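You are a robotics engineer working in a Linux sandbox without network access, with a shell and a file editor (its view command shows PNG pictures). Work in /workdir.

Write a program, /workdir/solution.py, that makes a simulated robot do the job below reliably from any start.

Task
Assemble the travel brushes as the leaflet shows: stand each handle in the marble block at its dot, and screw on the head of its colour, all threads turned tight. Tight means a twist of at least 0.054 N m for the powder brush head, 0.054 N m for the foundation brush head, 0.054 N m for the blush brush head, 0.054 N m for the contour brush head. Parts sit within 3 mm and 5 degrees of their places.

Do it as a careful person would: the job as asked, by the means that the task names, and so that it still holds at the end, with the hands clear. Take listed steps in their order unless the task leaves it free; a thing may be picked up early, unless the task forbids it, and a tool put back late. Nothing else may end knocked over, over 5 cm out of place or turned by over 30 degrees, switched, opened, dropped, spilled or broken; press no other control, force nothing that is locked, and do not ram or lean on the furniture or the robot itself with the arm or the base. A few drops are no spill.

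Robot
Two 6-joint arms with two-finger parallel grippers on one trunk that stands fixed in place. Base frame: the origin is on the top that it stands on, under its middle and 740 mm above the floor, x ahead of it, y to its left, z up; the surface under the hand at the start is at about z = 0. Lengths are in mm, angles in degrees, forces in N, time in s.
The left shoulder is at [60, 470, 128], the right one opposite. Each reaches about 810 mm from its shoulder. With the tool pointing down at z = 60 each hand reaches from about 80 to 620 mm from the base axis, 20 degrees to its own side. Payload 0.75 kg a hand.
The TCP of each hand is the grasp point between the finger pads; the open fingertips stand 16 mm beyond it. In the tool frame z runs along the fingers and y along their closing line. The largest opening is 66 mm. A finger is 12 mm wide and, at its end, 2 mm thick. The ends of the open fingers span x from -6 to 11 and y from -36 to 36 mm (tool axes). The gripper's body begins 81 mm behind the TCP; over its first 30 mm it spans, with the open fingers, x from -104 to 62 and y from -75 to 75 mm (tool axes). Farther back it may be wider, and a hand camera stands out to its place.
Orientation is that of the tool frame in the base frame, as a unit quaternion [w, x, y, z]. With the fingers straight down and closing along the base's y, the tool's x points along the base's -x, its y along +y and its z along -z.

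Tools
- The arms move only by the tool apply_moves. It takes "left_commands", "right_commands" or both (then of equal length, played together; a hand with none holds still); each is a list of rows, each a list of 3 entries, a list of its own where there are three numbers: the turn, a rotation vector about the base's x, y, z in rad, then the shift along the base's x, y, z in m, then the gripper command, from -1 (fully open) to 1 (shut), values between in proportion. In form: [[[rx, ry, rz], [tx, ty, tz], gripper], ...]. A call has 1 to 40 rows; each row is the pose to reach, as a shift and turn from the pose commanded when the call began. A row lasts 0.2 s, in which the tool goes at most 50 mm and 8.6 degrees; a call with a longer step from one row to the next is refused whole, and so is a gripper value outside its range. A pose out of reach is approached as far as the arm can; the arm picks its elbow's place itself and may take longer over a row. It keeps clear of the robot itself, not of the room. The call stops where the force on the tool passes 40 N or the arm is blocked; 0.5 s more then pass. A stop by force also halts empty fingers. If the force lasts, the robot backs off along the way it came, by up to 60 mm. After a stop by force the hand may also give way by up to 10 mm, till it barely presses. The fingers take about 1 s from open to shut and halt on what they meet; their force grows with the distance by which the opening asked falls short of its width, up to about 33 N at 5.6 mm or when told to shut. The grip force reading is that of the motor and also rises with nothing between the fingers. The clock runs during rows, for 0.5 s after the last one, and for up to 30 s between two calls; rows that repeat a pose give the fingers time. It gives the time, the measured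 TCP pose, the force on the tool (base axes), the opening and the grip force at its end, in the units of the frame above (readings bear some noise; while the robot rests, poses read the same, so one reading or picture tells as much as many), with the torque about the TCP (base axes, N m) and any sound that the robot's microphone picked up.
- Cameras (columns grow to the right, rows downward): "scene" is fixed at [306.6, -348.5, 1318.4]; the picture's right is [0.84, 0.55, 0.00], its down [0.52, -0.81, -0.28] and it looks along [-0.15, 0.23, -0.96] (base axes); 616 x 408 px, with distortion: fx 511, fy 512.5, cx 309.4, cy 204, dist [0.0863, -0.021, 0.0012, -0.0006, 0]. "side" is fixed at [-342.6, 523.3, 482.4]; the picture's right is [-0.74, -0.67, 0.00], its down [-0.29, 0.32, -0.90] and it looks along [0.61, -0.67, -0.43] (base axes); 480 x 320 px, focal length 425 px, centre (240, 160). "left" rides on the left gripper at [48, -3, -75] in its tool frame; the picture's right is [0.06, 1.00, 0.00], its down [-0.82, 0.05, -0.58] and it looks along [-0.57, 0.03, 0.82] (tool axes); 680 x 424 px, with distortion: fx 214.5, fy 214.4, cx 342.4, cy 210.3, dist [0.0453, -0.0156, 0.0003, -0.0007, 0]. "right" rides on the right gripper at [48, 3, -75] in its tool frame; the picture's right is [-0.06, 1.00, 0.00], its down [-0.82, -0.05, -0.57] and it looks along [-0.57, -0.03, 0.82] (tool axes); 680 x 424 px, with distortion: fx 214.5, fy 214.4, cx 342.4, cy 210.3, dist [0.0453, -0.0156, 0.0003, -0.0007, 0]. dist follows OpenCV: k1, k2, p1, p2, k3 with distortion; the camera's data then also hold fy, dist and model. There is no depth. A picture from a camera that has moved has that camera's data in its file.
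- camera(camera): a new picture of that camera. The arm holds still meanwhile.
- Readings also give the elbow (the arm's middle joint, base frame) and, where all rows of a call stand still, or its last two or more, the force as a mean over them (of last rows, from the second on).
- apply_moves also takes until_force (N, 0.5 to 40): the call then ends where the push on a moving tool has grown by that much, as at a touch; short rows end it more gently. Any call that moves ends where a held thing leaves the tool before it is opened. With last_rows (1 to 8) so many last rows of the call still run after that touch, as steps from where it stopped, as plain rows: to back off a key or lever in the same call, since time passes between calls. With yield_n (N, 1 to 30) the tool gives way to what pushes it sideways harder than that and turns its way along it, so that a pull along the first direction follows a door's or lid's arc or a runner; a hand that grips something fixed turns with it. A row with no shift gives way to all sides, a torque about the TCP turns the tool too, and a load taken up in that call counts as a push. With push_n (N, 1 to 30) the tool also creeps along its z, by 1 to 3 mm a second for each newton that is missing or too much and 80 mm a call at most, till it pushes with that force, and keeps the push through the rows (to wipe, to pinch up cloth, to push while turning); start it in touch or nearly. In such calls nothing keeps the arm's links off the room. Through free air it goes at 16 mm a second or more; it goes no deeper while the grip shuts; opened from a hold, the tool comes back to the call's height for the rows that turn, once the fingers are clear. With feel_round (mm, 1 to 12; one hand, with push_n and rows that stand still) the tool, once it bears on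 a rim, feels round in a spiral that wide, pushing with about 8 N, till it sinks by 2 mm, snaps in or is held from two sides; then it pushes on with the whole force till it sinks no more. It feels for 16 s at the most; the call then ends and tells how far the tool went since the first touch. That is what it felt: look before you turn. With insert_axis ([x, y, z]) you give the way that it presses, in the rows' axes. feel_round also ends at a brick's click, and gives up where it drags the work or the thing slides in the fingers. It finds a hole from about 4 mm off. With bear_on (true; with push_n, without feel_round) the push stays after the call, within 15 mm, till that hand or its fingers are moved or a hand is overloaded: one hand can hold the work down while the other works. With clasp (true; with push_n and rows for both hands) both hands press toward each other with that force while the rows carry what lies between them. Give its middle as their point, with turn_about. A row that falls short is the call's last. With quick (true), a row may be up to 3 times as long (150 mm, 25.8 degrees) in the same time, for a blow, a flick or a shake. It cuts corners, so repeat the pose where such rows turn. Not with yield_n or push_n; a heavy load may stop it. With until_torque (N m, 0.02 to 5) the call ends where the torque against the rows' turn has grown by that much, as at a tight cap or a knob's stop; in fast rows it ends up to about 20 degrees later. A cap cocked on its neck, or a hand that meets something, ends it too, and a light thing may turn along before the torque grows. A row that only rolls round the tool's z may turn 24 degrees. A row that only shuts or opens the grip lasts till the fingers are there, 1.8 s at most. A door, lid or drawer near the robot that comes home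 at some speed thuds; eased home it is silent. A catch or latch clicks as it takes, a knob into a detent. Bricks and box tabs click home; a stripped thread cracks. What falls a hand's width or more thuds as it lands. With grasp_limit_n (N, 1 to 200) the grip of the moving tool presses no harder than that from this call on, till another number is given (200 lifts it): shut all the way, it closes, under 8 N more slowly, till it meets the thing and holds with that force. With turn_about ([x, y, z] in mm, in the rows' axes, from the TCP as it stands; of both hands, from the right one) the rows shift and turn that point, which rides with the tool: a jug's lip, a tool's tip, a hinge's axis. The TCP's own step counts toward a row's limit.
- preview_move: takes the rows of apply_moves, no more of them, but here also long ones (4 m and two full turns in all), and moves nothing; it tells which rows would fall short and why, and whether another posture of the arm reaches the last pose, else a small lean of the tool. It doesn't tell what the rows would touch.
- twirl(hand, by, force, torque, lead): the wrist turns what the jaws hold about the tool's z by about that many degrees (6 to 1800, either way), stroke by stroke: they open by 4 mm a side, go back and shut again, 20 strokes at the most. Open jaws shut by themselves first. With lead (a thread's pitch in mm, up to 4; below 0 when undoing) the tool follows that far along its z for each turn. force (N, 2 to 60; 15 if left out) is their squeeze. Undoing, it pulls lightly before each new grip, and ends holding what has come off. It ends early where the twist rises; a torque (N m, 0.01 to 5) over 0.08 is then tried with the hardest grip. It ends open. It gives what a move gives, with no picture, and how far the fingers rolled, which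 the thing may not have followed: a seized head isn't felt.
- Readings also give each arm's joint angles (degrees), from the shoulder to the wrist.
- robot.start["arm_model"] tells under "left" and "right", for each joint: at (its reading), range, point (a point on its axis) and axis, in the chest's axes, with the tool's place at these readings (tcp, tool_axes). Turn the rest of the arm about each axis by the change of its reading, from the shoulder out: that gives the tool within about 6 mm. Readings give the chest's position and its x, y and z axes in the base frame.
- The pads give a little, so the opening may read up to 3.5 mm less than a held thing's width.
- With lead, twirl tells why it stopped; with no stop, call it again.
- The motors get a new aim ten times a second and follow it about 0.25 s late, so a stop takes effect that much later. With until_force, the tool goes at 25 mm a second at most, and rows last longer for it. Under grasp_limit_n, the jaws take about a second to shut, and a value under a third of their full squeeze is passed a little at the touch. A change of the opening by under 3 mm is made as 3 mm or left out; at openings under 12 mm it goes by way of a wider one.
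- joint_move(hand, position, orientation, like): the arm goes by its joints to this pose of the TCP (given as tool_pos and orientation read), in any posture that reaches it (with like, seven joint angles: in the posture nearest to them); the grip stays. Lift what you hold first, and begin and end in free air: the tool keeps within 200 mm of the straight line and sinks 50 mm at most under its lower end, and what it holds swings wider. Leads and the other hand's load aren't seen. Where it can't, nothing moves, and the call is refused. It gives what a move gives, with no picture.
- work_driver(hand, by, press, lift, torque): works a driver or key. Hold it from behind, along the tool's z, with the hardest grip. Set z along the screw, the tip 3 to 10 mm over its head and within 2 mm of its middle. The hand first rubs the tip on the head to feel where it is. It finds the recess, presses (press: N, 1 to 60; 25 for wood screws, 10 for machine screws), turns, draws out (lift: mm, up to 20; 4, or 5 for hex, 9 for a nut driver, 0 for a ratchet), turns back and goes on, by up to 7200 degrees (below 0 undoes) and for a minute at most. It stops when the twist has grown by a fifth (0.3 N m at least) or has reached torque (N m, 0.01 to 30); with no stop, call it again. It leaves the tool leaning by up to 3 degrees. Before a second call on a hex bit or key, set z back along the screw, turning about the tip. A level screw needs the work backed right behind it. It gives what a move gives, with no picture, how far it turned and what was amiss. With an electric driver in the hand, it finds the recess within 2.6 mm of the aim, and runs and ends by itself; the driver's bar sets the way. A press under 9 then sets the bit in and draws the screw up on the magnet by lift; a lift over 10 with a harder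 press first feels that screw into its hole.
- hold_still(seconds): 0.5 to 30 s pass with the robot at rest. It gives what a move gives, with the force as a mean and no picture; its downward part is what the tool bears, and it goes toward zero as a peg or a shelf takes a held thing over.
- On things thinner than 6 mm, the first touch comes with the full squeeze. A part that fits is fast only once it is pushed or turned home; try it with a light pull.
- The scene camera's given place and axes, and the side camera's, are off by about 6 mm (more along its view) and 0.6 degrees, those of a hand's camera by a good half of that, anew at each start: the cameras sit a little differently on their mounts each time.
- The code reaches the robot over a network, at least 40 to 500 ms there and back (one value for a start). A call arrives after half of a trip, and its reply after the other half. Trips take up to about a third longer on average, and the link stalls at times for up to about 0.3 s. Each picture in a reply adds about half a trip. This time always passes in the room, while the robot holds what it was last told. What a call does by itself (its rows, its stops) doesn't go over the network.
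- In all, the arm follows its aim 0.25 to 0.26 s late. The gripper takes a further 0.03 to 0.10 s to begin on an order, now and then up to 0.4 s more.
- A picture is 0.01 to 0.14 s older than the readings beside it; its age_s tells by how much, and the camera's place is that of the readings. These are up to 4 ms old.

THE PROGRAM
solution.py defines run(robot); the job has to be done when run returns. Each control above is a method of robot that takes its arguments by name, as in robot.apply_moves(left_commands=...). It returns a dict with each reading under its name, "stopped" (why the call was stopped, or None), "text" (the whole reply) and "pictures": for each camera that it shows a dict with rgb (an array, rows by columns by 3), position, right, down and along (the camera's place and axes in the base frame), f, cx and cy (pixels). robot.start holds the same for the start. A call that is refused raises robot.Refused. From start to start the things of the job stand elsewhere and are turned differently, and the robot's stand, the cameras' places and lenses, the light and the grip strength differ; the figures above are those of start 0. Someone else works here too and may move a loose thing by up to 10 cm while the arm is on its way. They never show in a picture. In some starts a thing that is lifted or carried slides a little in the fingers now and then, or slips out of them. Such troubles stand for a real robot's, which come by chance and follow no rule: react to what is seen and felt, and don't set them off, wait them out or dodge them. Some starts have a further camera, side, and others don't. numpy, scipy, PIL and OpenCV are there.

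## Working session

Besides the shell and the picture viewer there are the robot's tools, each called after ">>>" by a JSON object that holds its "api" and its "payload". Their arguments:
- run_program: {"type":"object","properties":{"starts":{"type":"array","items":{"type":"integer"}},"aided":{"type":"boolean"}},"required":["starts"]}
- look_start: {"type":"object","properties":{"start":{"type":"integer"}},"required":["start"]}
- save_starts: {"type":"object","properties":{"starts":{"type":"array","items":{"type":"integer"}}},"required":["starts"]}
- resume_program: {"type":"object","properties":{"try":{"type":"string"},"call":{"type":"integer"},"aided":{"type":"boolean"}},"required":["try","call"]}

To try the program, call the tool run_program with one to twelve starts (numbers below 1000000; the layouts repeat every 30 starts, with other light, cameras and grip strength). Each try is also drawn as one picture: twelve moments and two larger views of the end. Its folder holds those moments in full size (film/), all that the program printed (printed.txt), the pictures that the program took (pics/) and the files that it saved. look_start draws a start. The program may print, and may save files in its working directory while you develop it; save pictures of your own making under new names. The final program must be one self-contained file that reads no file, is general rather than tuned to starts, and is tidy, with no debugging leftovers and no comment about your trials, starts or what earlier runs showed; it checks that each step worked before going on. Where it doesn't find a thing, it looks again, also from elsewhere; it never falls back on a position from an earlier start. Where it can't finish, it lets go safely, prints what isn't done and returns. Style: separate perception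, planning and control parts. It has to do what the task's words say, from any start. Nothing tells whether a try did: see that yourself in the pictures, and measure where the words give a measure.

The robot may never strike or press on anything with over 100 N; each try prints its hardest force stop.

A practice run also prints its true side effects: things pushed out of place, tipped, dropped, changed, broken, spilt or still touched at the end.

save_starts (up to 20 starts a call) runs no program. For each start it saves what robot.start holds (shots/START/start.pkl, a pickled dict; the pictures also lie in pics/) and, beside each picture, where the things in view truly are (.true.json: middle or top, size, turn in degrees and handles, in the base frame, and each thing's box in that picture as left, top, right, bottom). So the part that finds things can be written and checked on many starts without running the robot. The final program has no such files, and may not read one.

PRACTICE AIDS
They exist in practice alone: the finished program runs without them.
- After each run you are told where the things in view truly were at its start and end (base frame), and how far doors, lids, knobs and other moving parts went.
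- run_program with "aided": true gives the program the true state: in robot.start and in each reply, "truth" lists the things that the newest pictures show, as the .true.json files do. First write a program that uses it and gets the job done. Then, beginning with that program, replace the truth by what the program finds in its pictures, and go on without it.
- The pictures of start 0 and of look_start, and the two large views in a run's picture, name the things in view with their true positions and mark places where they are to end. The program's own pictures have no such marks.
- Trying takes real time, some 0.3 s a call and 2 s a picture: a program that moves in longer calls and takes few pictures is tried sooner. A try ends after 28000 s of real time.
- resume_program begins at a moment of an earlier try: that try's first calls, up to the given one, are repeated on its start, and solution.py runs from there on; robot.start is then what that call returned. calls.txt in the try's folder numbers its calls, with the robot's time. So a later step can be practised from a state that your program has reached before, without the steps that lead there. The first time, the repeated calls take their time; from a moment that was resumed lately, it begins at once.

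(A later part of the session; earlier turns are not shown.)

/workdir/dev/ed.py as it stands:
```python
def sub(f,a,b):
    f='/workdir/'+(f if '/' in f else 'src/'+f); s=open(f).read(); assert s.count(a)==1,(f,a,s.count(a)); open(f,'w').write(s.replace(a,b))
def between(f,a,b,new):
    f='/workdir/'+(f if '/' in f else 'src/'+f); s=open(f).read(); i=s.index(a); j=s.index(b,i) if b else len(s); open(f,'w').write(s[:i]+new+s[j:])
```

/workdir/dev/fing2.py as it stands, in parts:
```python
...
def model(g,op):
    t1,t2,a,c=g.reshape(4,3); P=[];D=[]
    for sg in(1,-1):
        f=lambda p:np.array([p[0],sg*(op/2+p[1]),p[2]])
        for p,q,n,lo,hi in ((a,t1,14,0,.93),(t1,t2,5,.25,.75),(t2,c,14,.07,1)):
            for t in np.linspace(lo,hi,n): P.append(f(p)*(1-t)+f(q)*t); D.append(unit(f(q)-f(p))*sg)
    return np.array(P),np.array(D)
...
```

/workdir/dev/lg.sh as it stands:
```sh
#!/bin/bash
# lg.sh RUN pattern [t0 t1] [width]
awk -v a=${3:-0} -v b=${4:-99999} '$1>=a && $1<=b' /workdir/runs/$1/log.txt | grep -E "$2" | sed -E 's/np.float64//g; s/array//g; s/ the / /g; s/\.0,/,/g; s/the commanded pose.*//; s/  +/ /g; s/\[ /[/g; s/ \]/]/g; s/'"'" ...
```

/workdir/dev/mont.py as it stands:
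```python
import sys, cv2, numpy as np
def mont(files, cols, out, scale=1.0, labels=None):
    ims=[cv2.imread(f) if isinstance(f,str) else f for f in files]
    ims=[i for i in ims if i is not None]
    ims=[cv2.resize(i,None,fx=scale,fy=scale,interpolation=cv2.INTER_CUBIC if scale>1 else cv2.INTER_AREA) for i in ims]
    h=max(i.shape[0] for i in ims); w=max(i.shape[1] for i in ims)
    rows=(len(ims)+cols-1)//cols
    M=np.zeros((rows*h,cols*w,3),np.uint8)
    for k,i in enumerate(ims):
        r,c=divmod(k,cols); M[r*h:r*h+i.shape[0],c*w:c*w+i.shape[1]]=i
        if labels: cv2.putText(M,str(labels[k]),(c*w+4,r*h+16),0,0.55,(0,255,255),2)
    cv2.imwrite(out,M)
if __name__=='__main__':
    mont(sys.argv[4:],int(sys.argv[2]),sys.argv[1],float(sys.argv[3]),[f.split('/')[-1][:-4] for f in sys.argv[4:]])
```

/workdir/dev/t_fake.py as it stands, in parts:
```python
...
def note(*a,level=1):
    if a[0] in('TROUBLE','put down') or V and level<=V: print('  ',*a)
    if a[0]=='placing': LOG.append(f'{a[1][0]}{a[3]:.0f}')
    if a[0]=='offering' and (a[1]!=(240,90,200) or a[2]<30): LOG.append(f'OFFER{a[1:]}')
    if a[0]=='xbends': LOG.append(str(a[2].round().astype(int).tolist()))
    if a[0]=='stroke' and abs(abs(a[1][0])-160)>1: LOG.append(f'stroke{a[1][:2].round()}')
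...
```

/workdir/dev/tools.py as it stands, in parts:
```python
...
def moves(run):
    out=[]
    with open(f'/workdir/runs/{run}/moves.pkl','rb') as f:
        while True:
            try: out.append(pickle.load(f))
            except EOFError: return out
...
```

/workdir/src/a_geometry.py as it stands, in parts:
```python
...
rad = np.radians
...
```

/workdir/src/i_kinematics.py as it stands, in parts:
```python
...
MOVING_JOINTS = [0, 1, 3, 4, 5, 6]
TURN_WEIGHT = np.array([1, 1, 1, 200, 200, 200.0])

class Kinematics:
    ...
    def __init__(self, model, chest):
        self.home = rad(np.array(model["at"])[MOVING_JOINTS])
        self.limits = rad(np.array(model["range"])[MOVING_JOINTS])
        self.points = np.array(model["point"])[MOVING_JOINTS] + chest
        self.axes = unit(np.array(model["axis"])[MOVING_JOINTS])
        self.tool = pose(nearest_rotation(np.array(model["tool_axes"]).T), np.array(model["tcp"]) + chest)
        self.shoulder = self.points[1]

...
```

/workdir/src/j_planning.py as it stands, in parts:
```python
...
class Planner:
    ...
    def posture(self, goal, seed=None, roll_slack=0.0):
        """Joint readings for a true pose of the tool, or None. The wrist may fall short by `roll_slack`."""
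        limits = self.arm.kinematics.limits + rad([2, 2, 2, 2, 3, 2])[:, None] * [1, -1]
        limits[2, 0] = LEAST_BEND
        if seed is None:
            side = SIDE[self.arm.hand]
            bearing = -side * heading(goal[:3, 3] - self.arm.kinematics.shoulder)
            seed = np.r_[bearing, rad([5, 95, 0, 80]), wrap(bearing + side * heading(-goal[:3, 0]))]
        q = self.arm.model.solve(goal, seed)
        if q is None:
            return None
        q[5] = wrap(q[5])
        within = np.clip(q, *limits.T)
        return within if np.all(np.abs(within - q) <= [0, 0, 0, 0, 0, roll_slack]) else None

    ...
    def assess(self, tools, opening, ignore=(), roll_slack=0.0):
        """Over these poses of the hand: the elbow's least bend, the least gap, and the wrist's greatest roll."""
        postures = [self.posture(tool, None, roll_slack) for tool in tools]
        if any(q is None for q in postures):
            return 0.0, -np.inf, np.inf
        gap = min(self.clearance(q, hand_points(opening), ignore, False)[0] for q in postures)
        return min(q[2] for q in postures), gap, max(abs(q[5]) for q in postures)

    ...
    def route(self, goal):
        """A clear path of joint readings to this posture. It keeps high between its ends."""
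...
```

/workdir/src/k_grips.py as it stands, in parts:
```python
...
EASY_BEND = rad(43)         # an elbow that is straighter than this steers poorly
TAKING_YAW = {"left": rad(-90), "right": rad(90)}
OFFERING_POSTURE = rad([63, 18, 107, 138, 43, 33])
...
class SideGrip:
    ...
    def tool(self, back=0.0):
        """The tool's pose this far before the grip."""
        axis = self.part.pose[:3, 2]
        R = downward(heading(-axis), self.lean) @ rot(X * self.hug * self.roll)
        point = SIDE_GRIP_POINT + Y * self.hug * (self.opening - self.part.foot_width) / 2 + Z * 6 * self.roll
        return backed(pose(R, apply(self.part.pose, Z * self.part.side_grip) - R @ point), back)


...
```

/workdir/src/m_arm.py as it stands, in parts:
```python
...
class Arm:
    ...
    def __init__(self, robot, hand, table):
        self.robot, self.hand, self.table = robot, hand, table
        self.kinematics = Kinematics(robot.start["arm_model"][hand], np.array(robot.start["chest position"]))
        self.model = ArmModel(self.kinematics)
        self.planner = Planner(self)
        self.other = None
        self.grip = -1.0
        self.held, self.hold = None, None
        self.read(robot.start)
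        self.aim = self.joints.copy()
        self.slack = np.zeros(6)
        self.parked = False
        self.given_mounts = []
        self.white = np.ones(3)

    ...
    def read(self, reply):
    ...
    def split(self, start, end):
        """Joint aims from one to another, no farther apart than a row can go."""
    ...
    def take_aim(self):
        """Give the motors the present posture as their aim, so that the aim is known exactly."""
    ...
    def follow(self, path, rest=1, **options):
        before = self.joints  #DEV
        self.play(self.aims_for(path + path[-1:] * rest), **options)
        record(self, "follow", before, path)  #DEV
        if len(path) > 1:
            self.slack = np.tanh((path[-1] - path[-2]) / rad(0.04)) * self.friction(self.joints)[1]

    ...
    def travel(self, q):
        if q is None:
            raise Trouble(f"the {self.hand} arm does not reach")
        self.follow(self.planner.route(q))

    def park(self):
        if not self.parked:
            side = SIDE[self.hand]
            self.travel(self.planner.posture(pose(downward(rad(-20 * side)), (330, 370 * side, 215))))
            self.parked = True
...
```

```bash
cd /workdir && python3 - <<'E'
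import sys,glob,os; sys.path.insert(0,'dev')
from tools import *
np.set_printoptions(precision=2,suppress=True,linewidth=200)
rows=[]
for r in sorted(glob.glob('runs/03[1-5]_*')+glob.glob('runs/029_*')+glob.glob('runs/030_*')):
    r=os.path.basename(r)
    if not os.path.exists(f'runs/{r}/moves.pkl'): continue
    M=moves(r)
    L=open(f'runs/{r}/log.txt').read().splitlines()
    # travel moves: identified by route lines
    routes=[(float(l.split()[0]),l.split()[2],int(l.split()[3])) for l in L if ' route ' in l]
    E=[]
    i=0
    for t,h,n in routes:
        for j in range(i,len(M)):
            m=M[j]
            if m['hand']==h and m['kind']=='follow' and m['count']==max(n,1) and m['t']>=t-0.6 and m['t']<t+30:
                E.append(np.r_[m['t'],h=='left',np.degrees(m['reached']-m['path'][-1])]); i=j+1; break
    E=np.array(E)
    if len(E)==0: continue
    A=np.abs(E[:,2:])
    print(r,len(E),'max',A.max(0),'p90',np.percentile(A,90,axis=0), 'n>0.9:',(A.max(1)>0.9).sum())
E
```

```text
029_start33 98 max [0.74 1.68 3.21 0.86 1.52 0.85] p90 [0.44 0.48 0.69 0.32 0.52 0.51] n>0.9: 7
029_start45 81 max [0.47 0.72 1.01 0.6  0.53 0.68] p90 [0.35 0.43 0.64 0.3  0.35 0.46] n>0.9: 2
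029_start46 64 max [0.3  1.11 1.77 0.39 1.02 0.46] p90 [0.17 0.4  0.32 0.24 0.27 0.33] n>0.9: 1
029_start47 80 max [0.49 1.01 1.43 0.45 0.62 0.73] p90 [0.28 0.59 0.45 0.31 0.39 0.45] n>0.9: 3
029_start48 77 max [0.74 0.67 1.37 0.53 0.8  0.91] p90 [0.35 0.45 0.7  0.24 0.52 0.57] n>0.9: 3
029_start49 64 max [0.32 0.77 1.48 0.44 0.79 0.62] p90 [0.17 0.39 0.46 0.25 0.38 0.35] n>0.9: 2
029_start51 128 max [1.47 1.81 5.36 2.37 5.62 4.44] p90 [0.7  0.66 2.41 1.41 1.68 0.6 ] n>0.9: 26
029_start52 66 max [0.3  1.02 0.86 0.95 0.53 0.63] p90 [0.18 0.38 0.48 0.3  0.35 0.36] n>0.9: 2
029_start53 70 max [0.57 0.68 1.53 0.73 0.98 0.72] p90 [0.24 0.41 0.42 0.31 0.35 0.45] n>0.9: 2
029_start54 69 max [0.56 0.66 1.17 0.62 0.64 0.61] p90 [0.31 0.41 0.5  0.34 0.39 0.41] n>0.9: 2
029_start55 65 max [0.66 0.71 1.21 1.4  0.69 1.04] p90 [0.27 0.38 0.61 0.25 0.47 0.41] n>0.9: 3
029_start58 177 max [ 75.76  91.3  124.09  41.82  47.84 198.93] p90 [30.92 56.54 89.39 10.14 15.01 58.04] n>0.9: 54
030_start37 65 max [0.35 0.55 0.45 0.43 0.39 0.61] p90 [0.18 0.31 0.28 0.21 0.29 0.36] n>0.9: 0
030_start43 19 max [0.32 0.61 1.08 0.41 0.54 0.43] p90 [0.24 0.42 0.5  0.36 0.37 0.37] n>0.9: 1
030_start50 61 max [0.48 0.65 0.99 0.49 0.48 0.6 ] p90 [0.3  0.44 0.49 0.3  0.4  0.38] n>0.9: 1
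030_start51 44 max [0.46 0.38 0.54 0.65 0.58 0.75] p90 [0.35 0.34 0.38 0.28 0.29 0.45] n>0.9: 0
030_start56 40 max [0.63 0.65 0.74 0.95 0.54 0.69] p90 [0.28 0.53 0.6  0.28 0.42 0.5 ] n>0.9: 1
030_start57 71 max [0.4  0.67 0.73 0.57 0.5  0.62] p90 [0.28 0.41 0.51 0.29 0.35 0.42] n>0.9: 0
030_start58 30 max [0.72 0.61 0.65 0.31 0.57 0.81] p90 [0.24 0.46 0.41 0.2  0.37 0.31] n>0.9: 0
030_start59 70 max [0.45 0.6  0.79 0.5  0.55 0.72] p90 [0.34 0.39 0.5  0.29 0.39 0.41] n>0.9: 0
031_start43 71 max [0.51 0.68 1.2  0.67 0.82 0.58] p90 [0.24 0.44 0.57 0.3  0.4  0.5 ] n>0.9: 1
031_start51 62 max [0.5  0.65 0.9  0.59 0.65 0.75] p90 [0.33 0.32 0.55 0.37 0.43 0.53] n>0.9: 0
031_start56 61 max [0.73 0.77 1.07 0.53 0.64 0.85] p90 [0.4  0.55 0.61 0.27 0.46 0.6 ] n>0.9: 2
031_start58 100 max [0.54 0.86 0.72 0.48 0.45 0.73] p90 [0.23 0.47 0.41 0.24 0.32 0.37] n>0.9: 0
031_start60 74 max [0.52 0.63 0.85 0.62 0.66 0.53] p90 [0.24 0.42 0.44 0.23 0.3  0.34] n>0.9: 0
031_start61 60 max [0.55 0.8  1.02 0.76 0.57 0.76] p90 [0.24 0.41 0.45 0.27 0.41 0.45] n>0.9: 1
031_start62 71 max [0.61 1.14 2.08 0.73 1.16 0.68] p90 [0.32 0.45 0.54 0.33 0.39 0.53] n>0.9: 2
031_start63 112 max [0.56 0.61 0.85 0.72 0.63 1.12] p90 [0.31 0.32 0.45 0.28 0.39 0.39] n>0.9: 1
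031_start64 64 max [0.39 0.87 1.39 0.6  0.82 0.45] p90 [0.24 0.44 0.4  0.27 0.35 0.33] n>0.9: 1
031_start65 70 max [0.34 0.47 0.64 0.47 0.49 0.5 ] p90 [0.19 0.34 0.38 0.28 0.34 0.35] n>0.9: 0
031_start66 73 max [0.98 0.88 0.9  0.65 0.72 0.99] p90 [0.34 0.54 0.63 0.29 0.47 0.48] n>0.9: 1
031_start67 69 max [0.43 0.57 0.8  0.36 0.52 0.56] p90 [0.21 0.31 0.43 0.2  0.33 0.36] n>0.9: 0
032_start61 1 max [0.01 0.35 0.08 0.08 0.08 0.15] p90 [0.01 0.35 0.08 0.08 0.08 0.15] n>0.9: 0
033_start62 1 max [0.11 0.08 0.46 0.08 0.4  0.24] p90 [0.11 0.08 0.46 0.08 0.4  0.24] n>0.9: 0
034_start68 251 max [0.58 1.1  1.51 0.56 0.72 0.7 ] p90 [0.23 0.44 0.46 0.32 0.35 0.39] n>0.9: 3
034_start69 95 max [0.96 0.75 1.27 0.64 0.97 1.06] p90 [0.4  0.52 0.71 0.31 0.57 0.48] n>0.9: 7
034_start70 85 max [0.44 0.59 0.81 0.69 0.53 1.09] p90 [0.22 0.34 0.41 0.32 0.32 0.37] n>0.9: 1
034_start71 141 max [0.66 0.78 1.11 0.62 0.7  0.75] p90 [0.25 0.41 0.46 0.3  0.37 0.41] n>0.9: 2
034_start72 298 max [0.61 1.04 1.57 0.65 0.67 0.9 ] p90 [0.25 0.43 0.5  0.3  0.35 0.38] n>0.9: 8
034_start74 86 max [0.66 0.86 1.51 0.58 0.98 0.76] p90 [0.24 0.46 0.52 0.29 0.38 0.39] n>0.9: 4
034_start75 93 max [0.35 0.62 0.95 0.98 0.68 0.68] p90 [0.19 0.34 0.37 0.31 0.38 0.36] n>0.9: 2
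034_start76 116 max [0.49 0.58 0.66 0.84 0.49 0.89] p90 [0.19 0.41 0.36 0.34 0.34 0.32] n>0.9: 0
035_start77 129 max [0.72 1.3  2.37 2.96 2.45 2.48] p90 [0.44 0.73 1.91 0.74 1.95 1.84] n>0.9: 53
035_start78 78 max [0.4  0.41 0.6  0.64 0.47 0.73] p90 [0.29 0.3  0.4  0.29 0.31 0.38] n>0.9: 0
```

```bash
cd /workdir && python3 - <<'E'
import sys; sys.path.insert(0,'dev')
from tools import *
np.set_printoptions(precision=2,suppress=True,linewidth=200)
M=moves('029_start51')
for h in ('left','right'):
    F=[m for m in M if m['hand']==h and m['kind']=='follow']
    E=np.array([np.abs(np.degrees(m['reached']-m['path'][-1]))[3:].max() for m in F])
    bad=[i for i in range(len(F)-5) if (E[i:i+6]>1.0).sum()>=5]
    if bad:
        for m in F[max(0,bad[0]-4):bad[0]+6]: print(h,round(m['t'],1), m['count'], np.degrees(m['reached']-m['path'][-1]), np.degrees(m['path'][-1]))
E
dev/lg.sh 029_start51 'STOPPED|REFUSED' 0 3000 200; cat src/o_take.py
```

```text
right 611.9 9 [-0.2  -0.2   0.38 -0.16  0.01 -0.13] [ 45.62  19.99  77.37  15.36  64.29 -47.62]
right 616.8 9 [-0.07 -0.47  0.74 -0.05 -0.47  0.05] [  55.24   39.24   43.27   15.05  101.49 -110.37]
right 624.8 17 [ 0.2   0.18 -0.35 -0.14  0.05 -0.18] [ 22.27 -13.1  107.42  -1.55  82.28   3.25]
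right 643.8 17 [-0.14 -0.08  0.21  0.   -0.23  0.18] [  59.54    0.09  102.9    15.07   80.83 -112.02]
right 648.9 9 [-0.2  -0.07 -0.25  0.07  0.18  0.24] [  86.67    2.86  118.31   -1.55   55.32 -173.  ]
right 650.6 2 [-0.09 -0.37 -0.02 -0.08  0.12  1.76] [  86.44    6.4   121.69   -1.56   48.4  -174.48]
right 652.4 3 [-0.16 -0.4  -0.21  0.01  0.52  1.97] [  86.57    9.37  123.13   -1.56   43.98 -174.69]
right 657.9 3 [ 0.95 -0.23 -0.08 -1.36  0.48  2.76] [  88.31    4.47  120.7    -3.72   50.78 -170.16]
right 675.4 40 [ 0.77 -0.59  0.28  2.37 -0.95 -0.68] [ 64.69  18.65 108.21 133.56  36.46  37.99]
right 693.6 1 [ 0.56  0.03  0.13  2.69 -0.39 -1.11] [ 66.01  18.35 108.8  138.72  35.    36.32]
756 STOPPED left stopped in row 4 (right hand): held thing left tool; commanded pose is now measured one [-5.1, 5.9, -6.3] [50.19 11.9 65.89 1.71 105.5 -27.41]
1028 STOPPED right stopped in row 4 (right hand): torque grew by amount asked; commanded pose is now measured one [-2, -2.6, -1.2] [72.86 27.5 71.78 -5.2 78.61 -104.83]
1440 STOPPED right stopped in row 10 (right hand): torque grew by amount asked; commanded pose is now measured on [-1.9, -6.3, 1.0] [68.34 15.95 91.91 -0.9 68.69 -38.49]
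# ======================================================================================
# Control: taking and putting down
# ======================================================================================

FULL_SQUEEZE = 200


def shut_on(arm, part, widest=np.inf):
    arm.set_opening(0.0, grasp_limit_n=FULL_SQUEEZE)
    note("grip", arm.hand, part, arm.opening)  #DEV
    if not arm.grips(part) or arm.opening > widest:
        part.missed_grips += 1
        raise Trouble(f"the fingers missed {part}")
    hold = inverse(arm.tool) @ part.pose
    axis = unit(hold[:3, 2] * [1, 0, 1])
    R = turn_onto(hold[:3, 2], axis) @ hold[:3, :3]
    if part.square:
        R = R @ rot(Z * wrap(heading(R.T @ Y), np.pi / 2))
    note("hold before centring", hold[:3, 3], hold[:3, 2], level=2)  #DEV
    arm.held, arm.hold = part, pose(R, hold[:3, 3] * [1, 0, 1])
    part.doubt = part.doubt + spread(0.3, 0.3)


def let_go(arm, opening, back):
    arm.set_opening(opening)
    arm.held = None
    arm.move(backed(arm.tool, back), step=15)


def take_lying(arm, part, grip):
    arm.other.park()
    arm.plan_opening(FULL_OPENING)
    arm.travel(arm.planner.posture(grip.tool(55), None, rad(6)))
    recognise(arm, part)
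    arm.plan_opening(grip.opening)
    arm.move(grip.tool(25))
    see_part(arm, part, 0.5)
    arm.move(grip.tool(), step=10)
    if arm.miss(grip.tool())[2] < 4.5:      # else the fingertips have met something
        arm.settle(grip.tool(), across=1.2, along=1.5, tries=2)
    shut_on(arm, part, part.foot_width)
    arm.move(backed(arm.tool, 35), step=12)
    see_held(arm, arm.look())


def close_in(arm, part, yaw, height, stations):
    """Come up to an upright part by way of these stations, looking at each, and grip it from above."""
    arm.plan_opening(2 * part.radius + 27)
    for station in stations:
        arm.move(backed(top_grip(part, part.pose, yaw, height), *station), step=15)
        see_part(arm, part, 0.4)
    arm.move(top_grip(part, part.pose, yaw, height), step=12)
    see_part(arm, part, 0.3)
    arm.settle(top_grip(part, part.pose, yaw, height), across=0.7)
    shut_on(arm, part)


def take_standing(arm, part, yaw):
    arm.other.park()
    arm.plan_opening(FULL_OPENING)
    arm.travel(arm.planner.posture(backed(top_grip(part, part.pose, yaw, part.top_grip), 62, 50)))
    recognise(arm, part)
    close_in(arm, part, yaw, part.top_grip, [(45, 0)])
    arm.move(shifted(arm.tool, Z * 16), step=5)
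    arm.move(shifted(arm.tool, Z * 45))
    see_held(arm, arm.look())


def hand_over(giver, taker):
    """The giver, which holds a part by its foot, offers it upright; the taker grips it from above."""
    part, yaw = giver.held, TAKING_YAW[taker.hand]
    taker.park()
    giver.travel(plan_offering(giver))
    see_held(giver, giver.look())
    giver.settle(giver.model.tool(plan_offering(giver)), across=5, along=5, tries=2)
    giver.held = None
    try:
        taker.plan_opening(FULL_OPENING)
        first = backed(top_grip(part, part.pose, yaw, part.passing_grip), 15 if part.square else 40, 70)
        taker.travel(taker.planner.posture(first))
        see_part(taker, part, 7.0)
        close_in(taker, part, yaw, part.passing_grip, [(3 if part.square else 15, 32)])
    except Trouble:
        giver.held = part
        raise
    let_go(giver, 2 * part.radius + 24, 70)
    see_held(taker, taker.look())


def put_down(arm, spot, yaw):
    """Stand or lay what the arm holds on the table."""
    part = arm.held
    arm.other.park()
    note("put down", part, spot, np.degrees(yaw))  #DEV
    arm.travel(arm.planner.posture(resting_grip(part, arm.hold, spot + Z * 30, yaw)))
    see_held(arm, arm.look())
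    for depth in (3.0, 7.0, 11.0):
        goal = resting_grip(part, arm.hold, spot - Z * depth, yaw)
        arm.move(goal, step=6)
        note("down", arm.tool[2, 3] - goal[2, 3] - depth, arm.reply[arm.hand + "_contact_force"])  #DEV
        if arm.tool[2, 3] - goal[2, 3] > 2.8:
            break
    let_go(arm, 2 * part.radius + 22, 60)
    part.doubt = resting_doubt(part, part.pose, 2.0)
```

```bash
cd /workdir && python3 - <<'E'
import sys; sys.path.insert(0,'dev')
from ed import *
sub('i_kinematics.py','''        self.limits = rad(np.array(model["range"])[MOVING_JOINTS])
''','''        self.limits = rad(np.array(model["range"])[MOVING_JOINTS] + [JOINT_MARGIN, -JOINT_MARGIN])
''')
sub('i_kinematics.py','''TURN_WEIGHT =''','''JOINT_MARGIN = 2.5          # degrees; nearer to the end of a joint's range, rows fall short
TURN_WEIGHT =''')
sub('j_planning.py','''self.arm.kinematics.limits + rad([2, 2, 2, 2, 3, 2])[:, None] * [1, -1]''','''self.arm.kinematics.limits + rad([0.5, -0.5])''')
sub('m_arm.py','''        self.parked = False
        poses = [aim''','''        self.parked = False
        aims = np.clip(aims, *self.kinematics.limits.T)
        poses = [aim''')
sub('m_arm.py','''        self.follow(self.planner.route(q))
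''','''        self.follow(self.planner.route(q))
        if np.abs(self.joints - q).max() > rad(0.9):    # a row that fell short may have shifted the motors' aim
            note("RESYNC", self.hand, np.degrees(self.joints - q))  #DEV
            self.take_aim()
            self.follow([q])
''')
E
grep -n "rad(6)\|limits" src/*; cat src/q_job.py; cat dev/exp12.py dev/x_common.py
```

```text
src/i_kinematics.py:15:        self.limits = rad(np.array(model["range"])[MOVING_JOINTS] + [JOINT_MARGIN, -JOINT_MARGIN])
src/j_planning.py:104:        limits = self.arm.kinematics.limits + rad([0.5, -0.5])
src/j_planning.py:105:        limits[2, 0] = LEAST_BEND
src/j_planning.py:114:        within = np.clip(q, *limits.T)
src/k_grips.py:76:        bend, gap, _ = arm.planner.assess([grip.tool(55)], 38, [part], rad(6))
src/k_grips.py:77:        return bend > 0.7 * EASY_BEND and gap > 12 and arm.planner.assess([grip.tool(6)], grip.opening, loose, rad(6))[1] > 1
src/l_places.py:90:    placers = [arm for arm, bend in zip(arms, bends) if bend > 0 and bend >= min(EASY_BEND, max(bends) - rad(6))]
src/m_arm.py:100:        aims = np.clip(aims, *self.kinematics.limits.T)
src/o_take.py:33:    arm.travel(arm.planner.posture(grip.tool(55), None, rad(6)))
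# ======================================================================================
# Control: the job
# ======================================================================================

ATTEMPTS = 5


class Job:
    def __init__(self, robot):
        self.robot = robot
        self.table = Table()
        left, right = self.arms = Arm(robot, "left", self.table), Arm(robot, "right", self.table)
        left.other, right.other = right, left
        self.scout = Scout(robot, self.arms, self.table)

    def succeeds(self, step, *arguments):
        """Run a step, and tell whether it worked."""
        try:
            step(*arguments)
        except (Trouble, self.robot.Refused, ValueError, cv2.error) as trouble:
            print(f"Trouble: {trouble}.")
            import traceback; note("TROUBLE", trouble, [f.name for f in traceback.extract_tb(trouble.__traceback__)])  #DEV
            return False
        return True

    def holder(self, part):
        return next((arm for arm in self.arms if arm.held is part), None)

    def pick_up(self, part, placers):
        """A standing part is best taken by a placer, a lying one by the arm that then hands it to a placer."""
        near = sorted(self.arms, key=lambda arm: np.linalg.norm(part.middle - arm.kinematics.shoulder))
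        for arm in sorted(near, key=lambda arm: (arm if part.standing else arm.other) not in placers):
            plan = plan_top_grip(arm, part, part.pose) if part.standing else plan_side_grip(arm, part)
            if plan is not None:
                note("pick up", arm.hand, part, np.degrees(plan) if part.standing else (plan.hug, np.degrees([plan.roll, plan.lean])))  #DEV
                return (take_standing if part.standing else take_lying)(arm, part, plan)
        raise Trouble(f"no arm can take {part} where it is")

    def free_hands(self, keep=None):
        for arm in self.arms:
            if arm.held not in (None, keep):
                put_down(arm, *self.scout.find_spot(arm))

    def fetch(self, part, placers):
        """Get the part into the hand of a placer, gripped from above."""
        if self.holder(part) is None:
            self.pick_up(part, placers)
        if not is_from_above(self.holder(part).hold):
            hand_over(self.holder(part), self.holder(part).other)
        arm = self.holder(part)
        if arm not in placers:
            put_down(arm, *self.scout.find_spot(arm, arm.other))
            self.pick_up(part, placers)
        return self.holder(part)

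    def locate(self, part):
        """Find a part. One that is nowhere else may have fallen into its place."""
        if not self.succeeds(self.scout.find, part):
            part.in_place, part.pose = True, self.table.place_of(part)
            if part not in self.scout.rises([part]):
                part.in_place, part.pose = False, None
                raise Trouble(f"{part} is not in its place either")

    def fit(self, part):
        self.free_hands(part)
        if part.in_place:
            self.check_place(part, self.scout.rises([part]))
        elif part.pose is None:
            self.locate(part)
        placers = choose_placers(self.arms, part)
        arm = placers[-1] if part.in_place else self.fetch(part, placers)
        if isinstance(part, Handle):
            (press_home if part.in_place else stand_handle)(arm, part)
        else:
            (reach_head if part.in_place else set_head)(arm, part)
            screw_tight(arm, part)
        self.confirm(part, self.scout.rises([part], arm))

    def check_place(self, part, rises):
        """A part that was not seen in its place is looked for elsewhere."""
        if part not in rises:
            part.forget()
            part.in_place = False
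            if not self.succeeds(self.scout.find, part):
                print(f"Not confirmed: {part} in its place.")
                part.in_place, part.pose = True, self.table.place_of(part)

    def confirm(self, part, rises):
        """A part is done unless it is found elsewhere, or seen to stand too high."""
        part.done = False
        self.check_place(part, rises)
        if not part.in_place:
            raise Trouble(f"{part} is not in its place")
        if rises.get(part, 0.0) > HEIGHT_TOLERANCE:
            raise Trouble(f"{part} stands too high")
        part.done = True

    def withdraw(self, arm):
        """Take a hand away from whatever it was at."""
        if arm.parked:
            return
        if arm.held is not None and not arm.held.in_place:
            arm.set_opening(0.0)
            if arm.grips(arm.held):
                return arm.move(shifted(arm.tool, Z * np.clip(160 - arm.tool[2, 3], 0, 45)), step=12)
            arm.held.forget()
        arm.held = None
        if arm.opening < WORKING_OPENING:
            arm.set_opening(WORKING_OPENING)
        if arm.tool[2, 3] < 160 or np.linalg.norm(arm.tool[:3, 3] - arm.other.tool[:3, 3]) < 120:
            arm.move(backed(arm.tool, 50), step=12)

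    def recover(self, keep_hold):
        """Clear the hands, and have everything that is loose looked for anew."""
        for arm in sorted(self.arms, key=lambda arm: arm.held is not None):
            self.succeeds(self.withdraw, arm)
            self.succeeds(arm.park)
        if not keep_hold:
            self.succeeds(self.free_hands)
        for part in self.table.parts:
            if not part.in_place and self.holder(part) is None:
                part.forget()
        self.succeeds(self.scout.find_block)

    def persist(self, part):
        for attempt in range(1, ATTEMPTS + 1):
            if part.done or self.succeeds(self.fit, part):
                return
            self.recover(keep_hold=attempt % 2 == 1 and attempt < ATTEMPTS)

    def inspect(self):
        """Look the finished brushes over, and fit anew a head that is no longer in its place."""
        heads = [head for head in self.table.heads.values() if head.done]
        rises = self.scout.rises(heads)
        for head in heads:
            if not self.succeeds(self.confirm, head, rises):
                self.persist(head)

    def assemble(self):
        handles, heads = self.table.handles, self.table.heads
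        for handle in handles.values():
            self.persist(handle)
            checkpoint(self, "handle_" + handle.colour)  #DEV
        for colour, head in heads.items():
            if handles[colour].done:
                self.persist(head)
            checkpoint(self, "head_" + head.colour)  #DEV
        self.succeeds(self.inspect)

    def run(self):
        if any(self.succeeds(self.scout.get_bearings) for _ in range(2)):
            checkpoint(self, "bearings")  #DEV
            self.assemble()
        for arm in self.arms:
            self.succeeds(arm.park)
        undone = [str(part) for part in self.table.parts if not part.done]
        print("Not done: " + ", ".join(undone) + "." if undone else "All four brushes are assembled.")


def run(robot):
    robot = Counting(robot)  #DEV
    Job(robot).run()
_enter=enter_stud
def enter_stud(arm,plan,*a):
    r=_enter(arm,plan,*a)
    T=truths(arm.robot.camera(camera=arm.hand)).get(true_name(arm.held))
    if T: z=T['foot_top_z'][0]; note('ENTERED? mine',r,'true',z<91.6,z)
    return r
def run1(robot): Job(Counting(robot)).run()
def true_pose(p,t):
    c=np.array(t['centre'])
    if isinstance(p,Handle):
        h=rot(Z*rad(t['yaw']+90))@X; return part_pose(c-h*42.5,h)
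    return part_pose(np.r_[c[:2],4.],Z)
def from_truth(job,kind=Part):
    T=truths(job.robot.start)
    for p in job.table.parts:
        if isinstance(p,kind) and p.pose is None:
            p.pose=true_pose(p,T[true_name(p)]); p.doubt=resting_doubt(p,p.pose,2.0)
def run(robot):
    try: run1(robot)
    except Exception:
        import traceback; note(traceback.format_exc())
```

```bash
cd /workdir && python3 - <<'E'
import sys; sys.path.insert(0,'dev')
from ed import *
sub('k_grips.py','''        bend, gap, _ = arm.planner.assess([grip.tool(55)], 38, [part], rad(6))
        return bend > 0.7 * EASY_BEND and gap > 12 and arm.planner.assess([grip.tool(6)], grip.opening, loose, rad(6))[1] > 1
''','''        bend, gap, _ = arm.planner.assess([grip.tool(55)], 38, [part], ROLL_SLACK)
        return (bend > 0.7 * EASY_BEND and gap > 12
                and arm.planner.assess([grip.tool(6)], grip.opening, loose, ROLL_SLACK)[1] > 1)
''')
sub('k_grips.py','''TAKING_YAW =''','''ROLL_SLACK = rad(8)         # a lying part turns this far into line as the fingers shut
TAKING_YAW =''')
sub('o_take.py','grip.tool(55), None, rad(6))','grip.tool(55), None, ROLL_SLACK)')
E
cat dev/exp17.py; cd dev && timeout 500 python3 t_fake.py 17 21 3 2>&1 | tail -8
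```

```text
_tl=take_lying; _k=[0]
def take_lying(arm,part,grip):
    _tl(arm,part,grip)
    if part.missed_grips: return
    part.missed_grips=0
    if getattr(part,'loosened',0): return
    part.loosened=1
    arm.move(backed(arm.tool,45))
    _k[0]+=1; limit=1
    for k in range(3):
        arm.plan_opening(15.5+0.3*k+0.2*_k[0]); arm.play([arm.aim],grasp_limit_n=limit)
        arm.set_opening(0.0,grasp_limit_n=200)
        T=truths(arm.robot.camera(camera=arm.hand)).get(true_name(part))
        note('LOOSE',k,arm.opening,T and (T['centre'],T['tilt']))
        if not T or abs(T['tilt']-90)>20: break
def run1(robot):
    job=Job(Counting(robot)); job.scout.get_bearings()
    for h in job.table.handles.values(): job.persist(h)
   put down the pink handle [135. -10.   0.] 73.41599609664249
   put down the purple handle [135. -10.   0.] 73.41599609664249
   put down the black handle [135. -10.   0.] 73.41599609664249
   put down the teal head [135. -10.   0.] 73.41599609664249
   put down the pink head [135. -10.   0.] 73.41599609664249
   put down the purple head [135. -10.   0.] 73.41599609664249
   put down the black head [135. -10.   0.] 73.41599609664249
3 sim 874 cpu 17 True l90 l90 l90 l90 l90 l90 l90 l90
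```

```bash
cd /workdir && cat dev/x_common.py dev/exp12.py > dev/x.py; python3 dev/build.py dev/x.py
```

```text
(no output)
```

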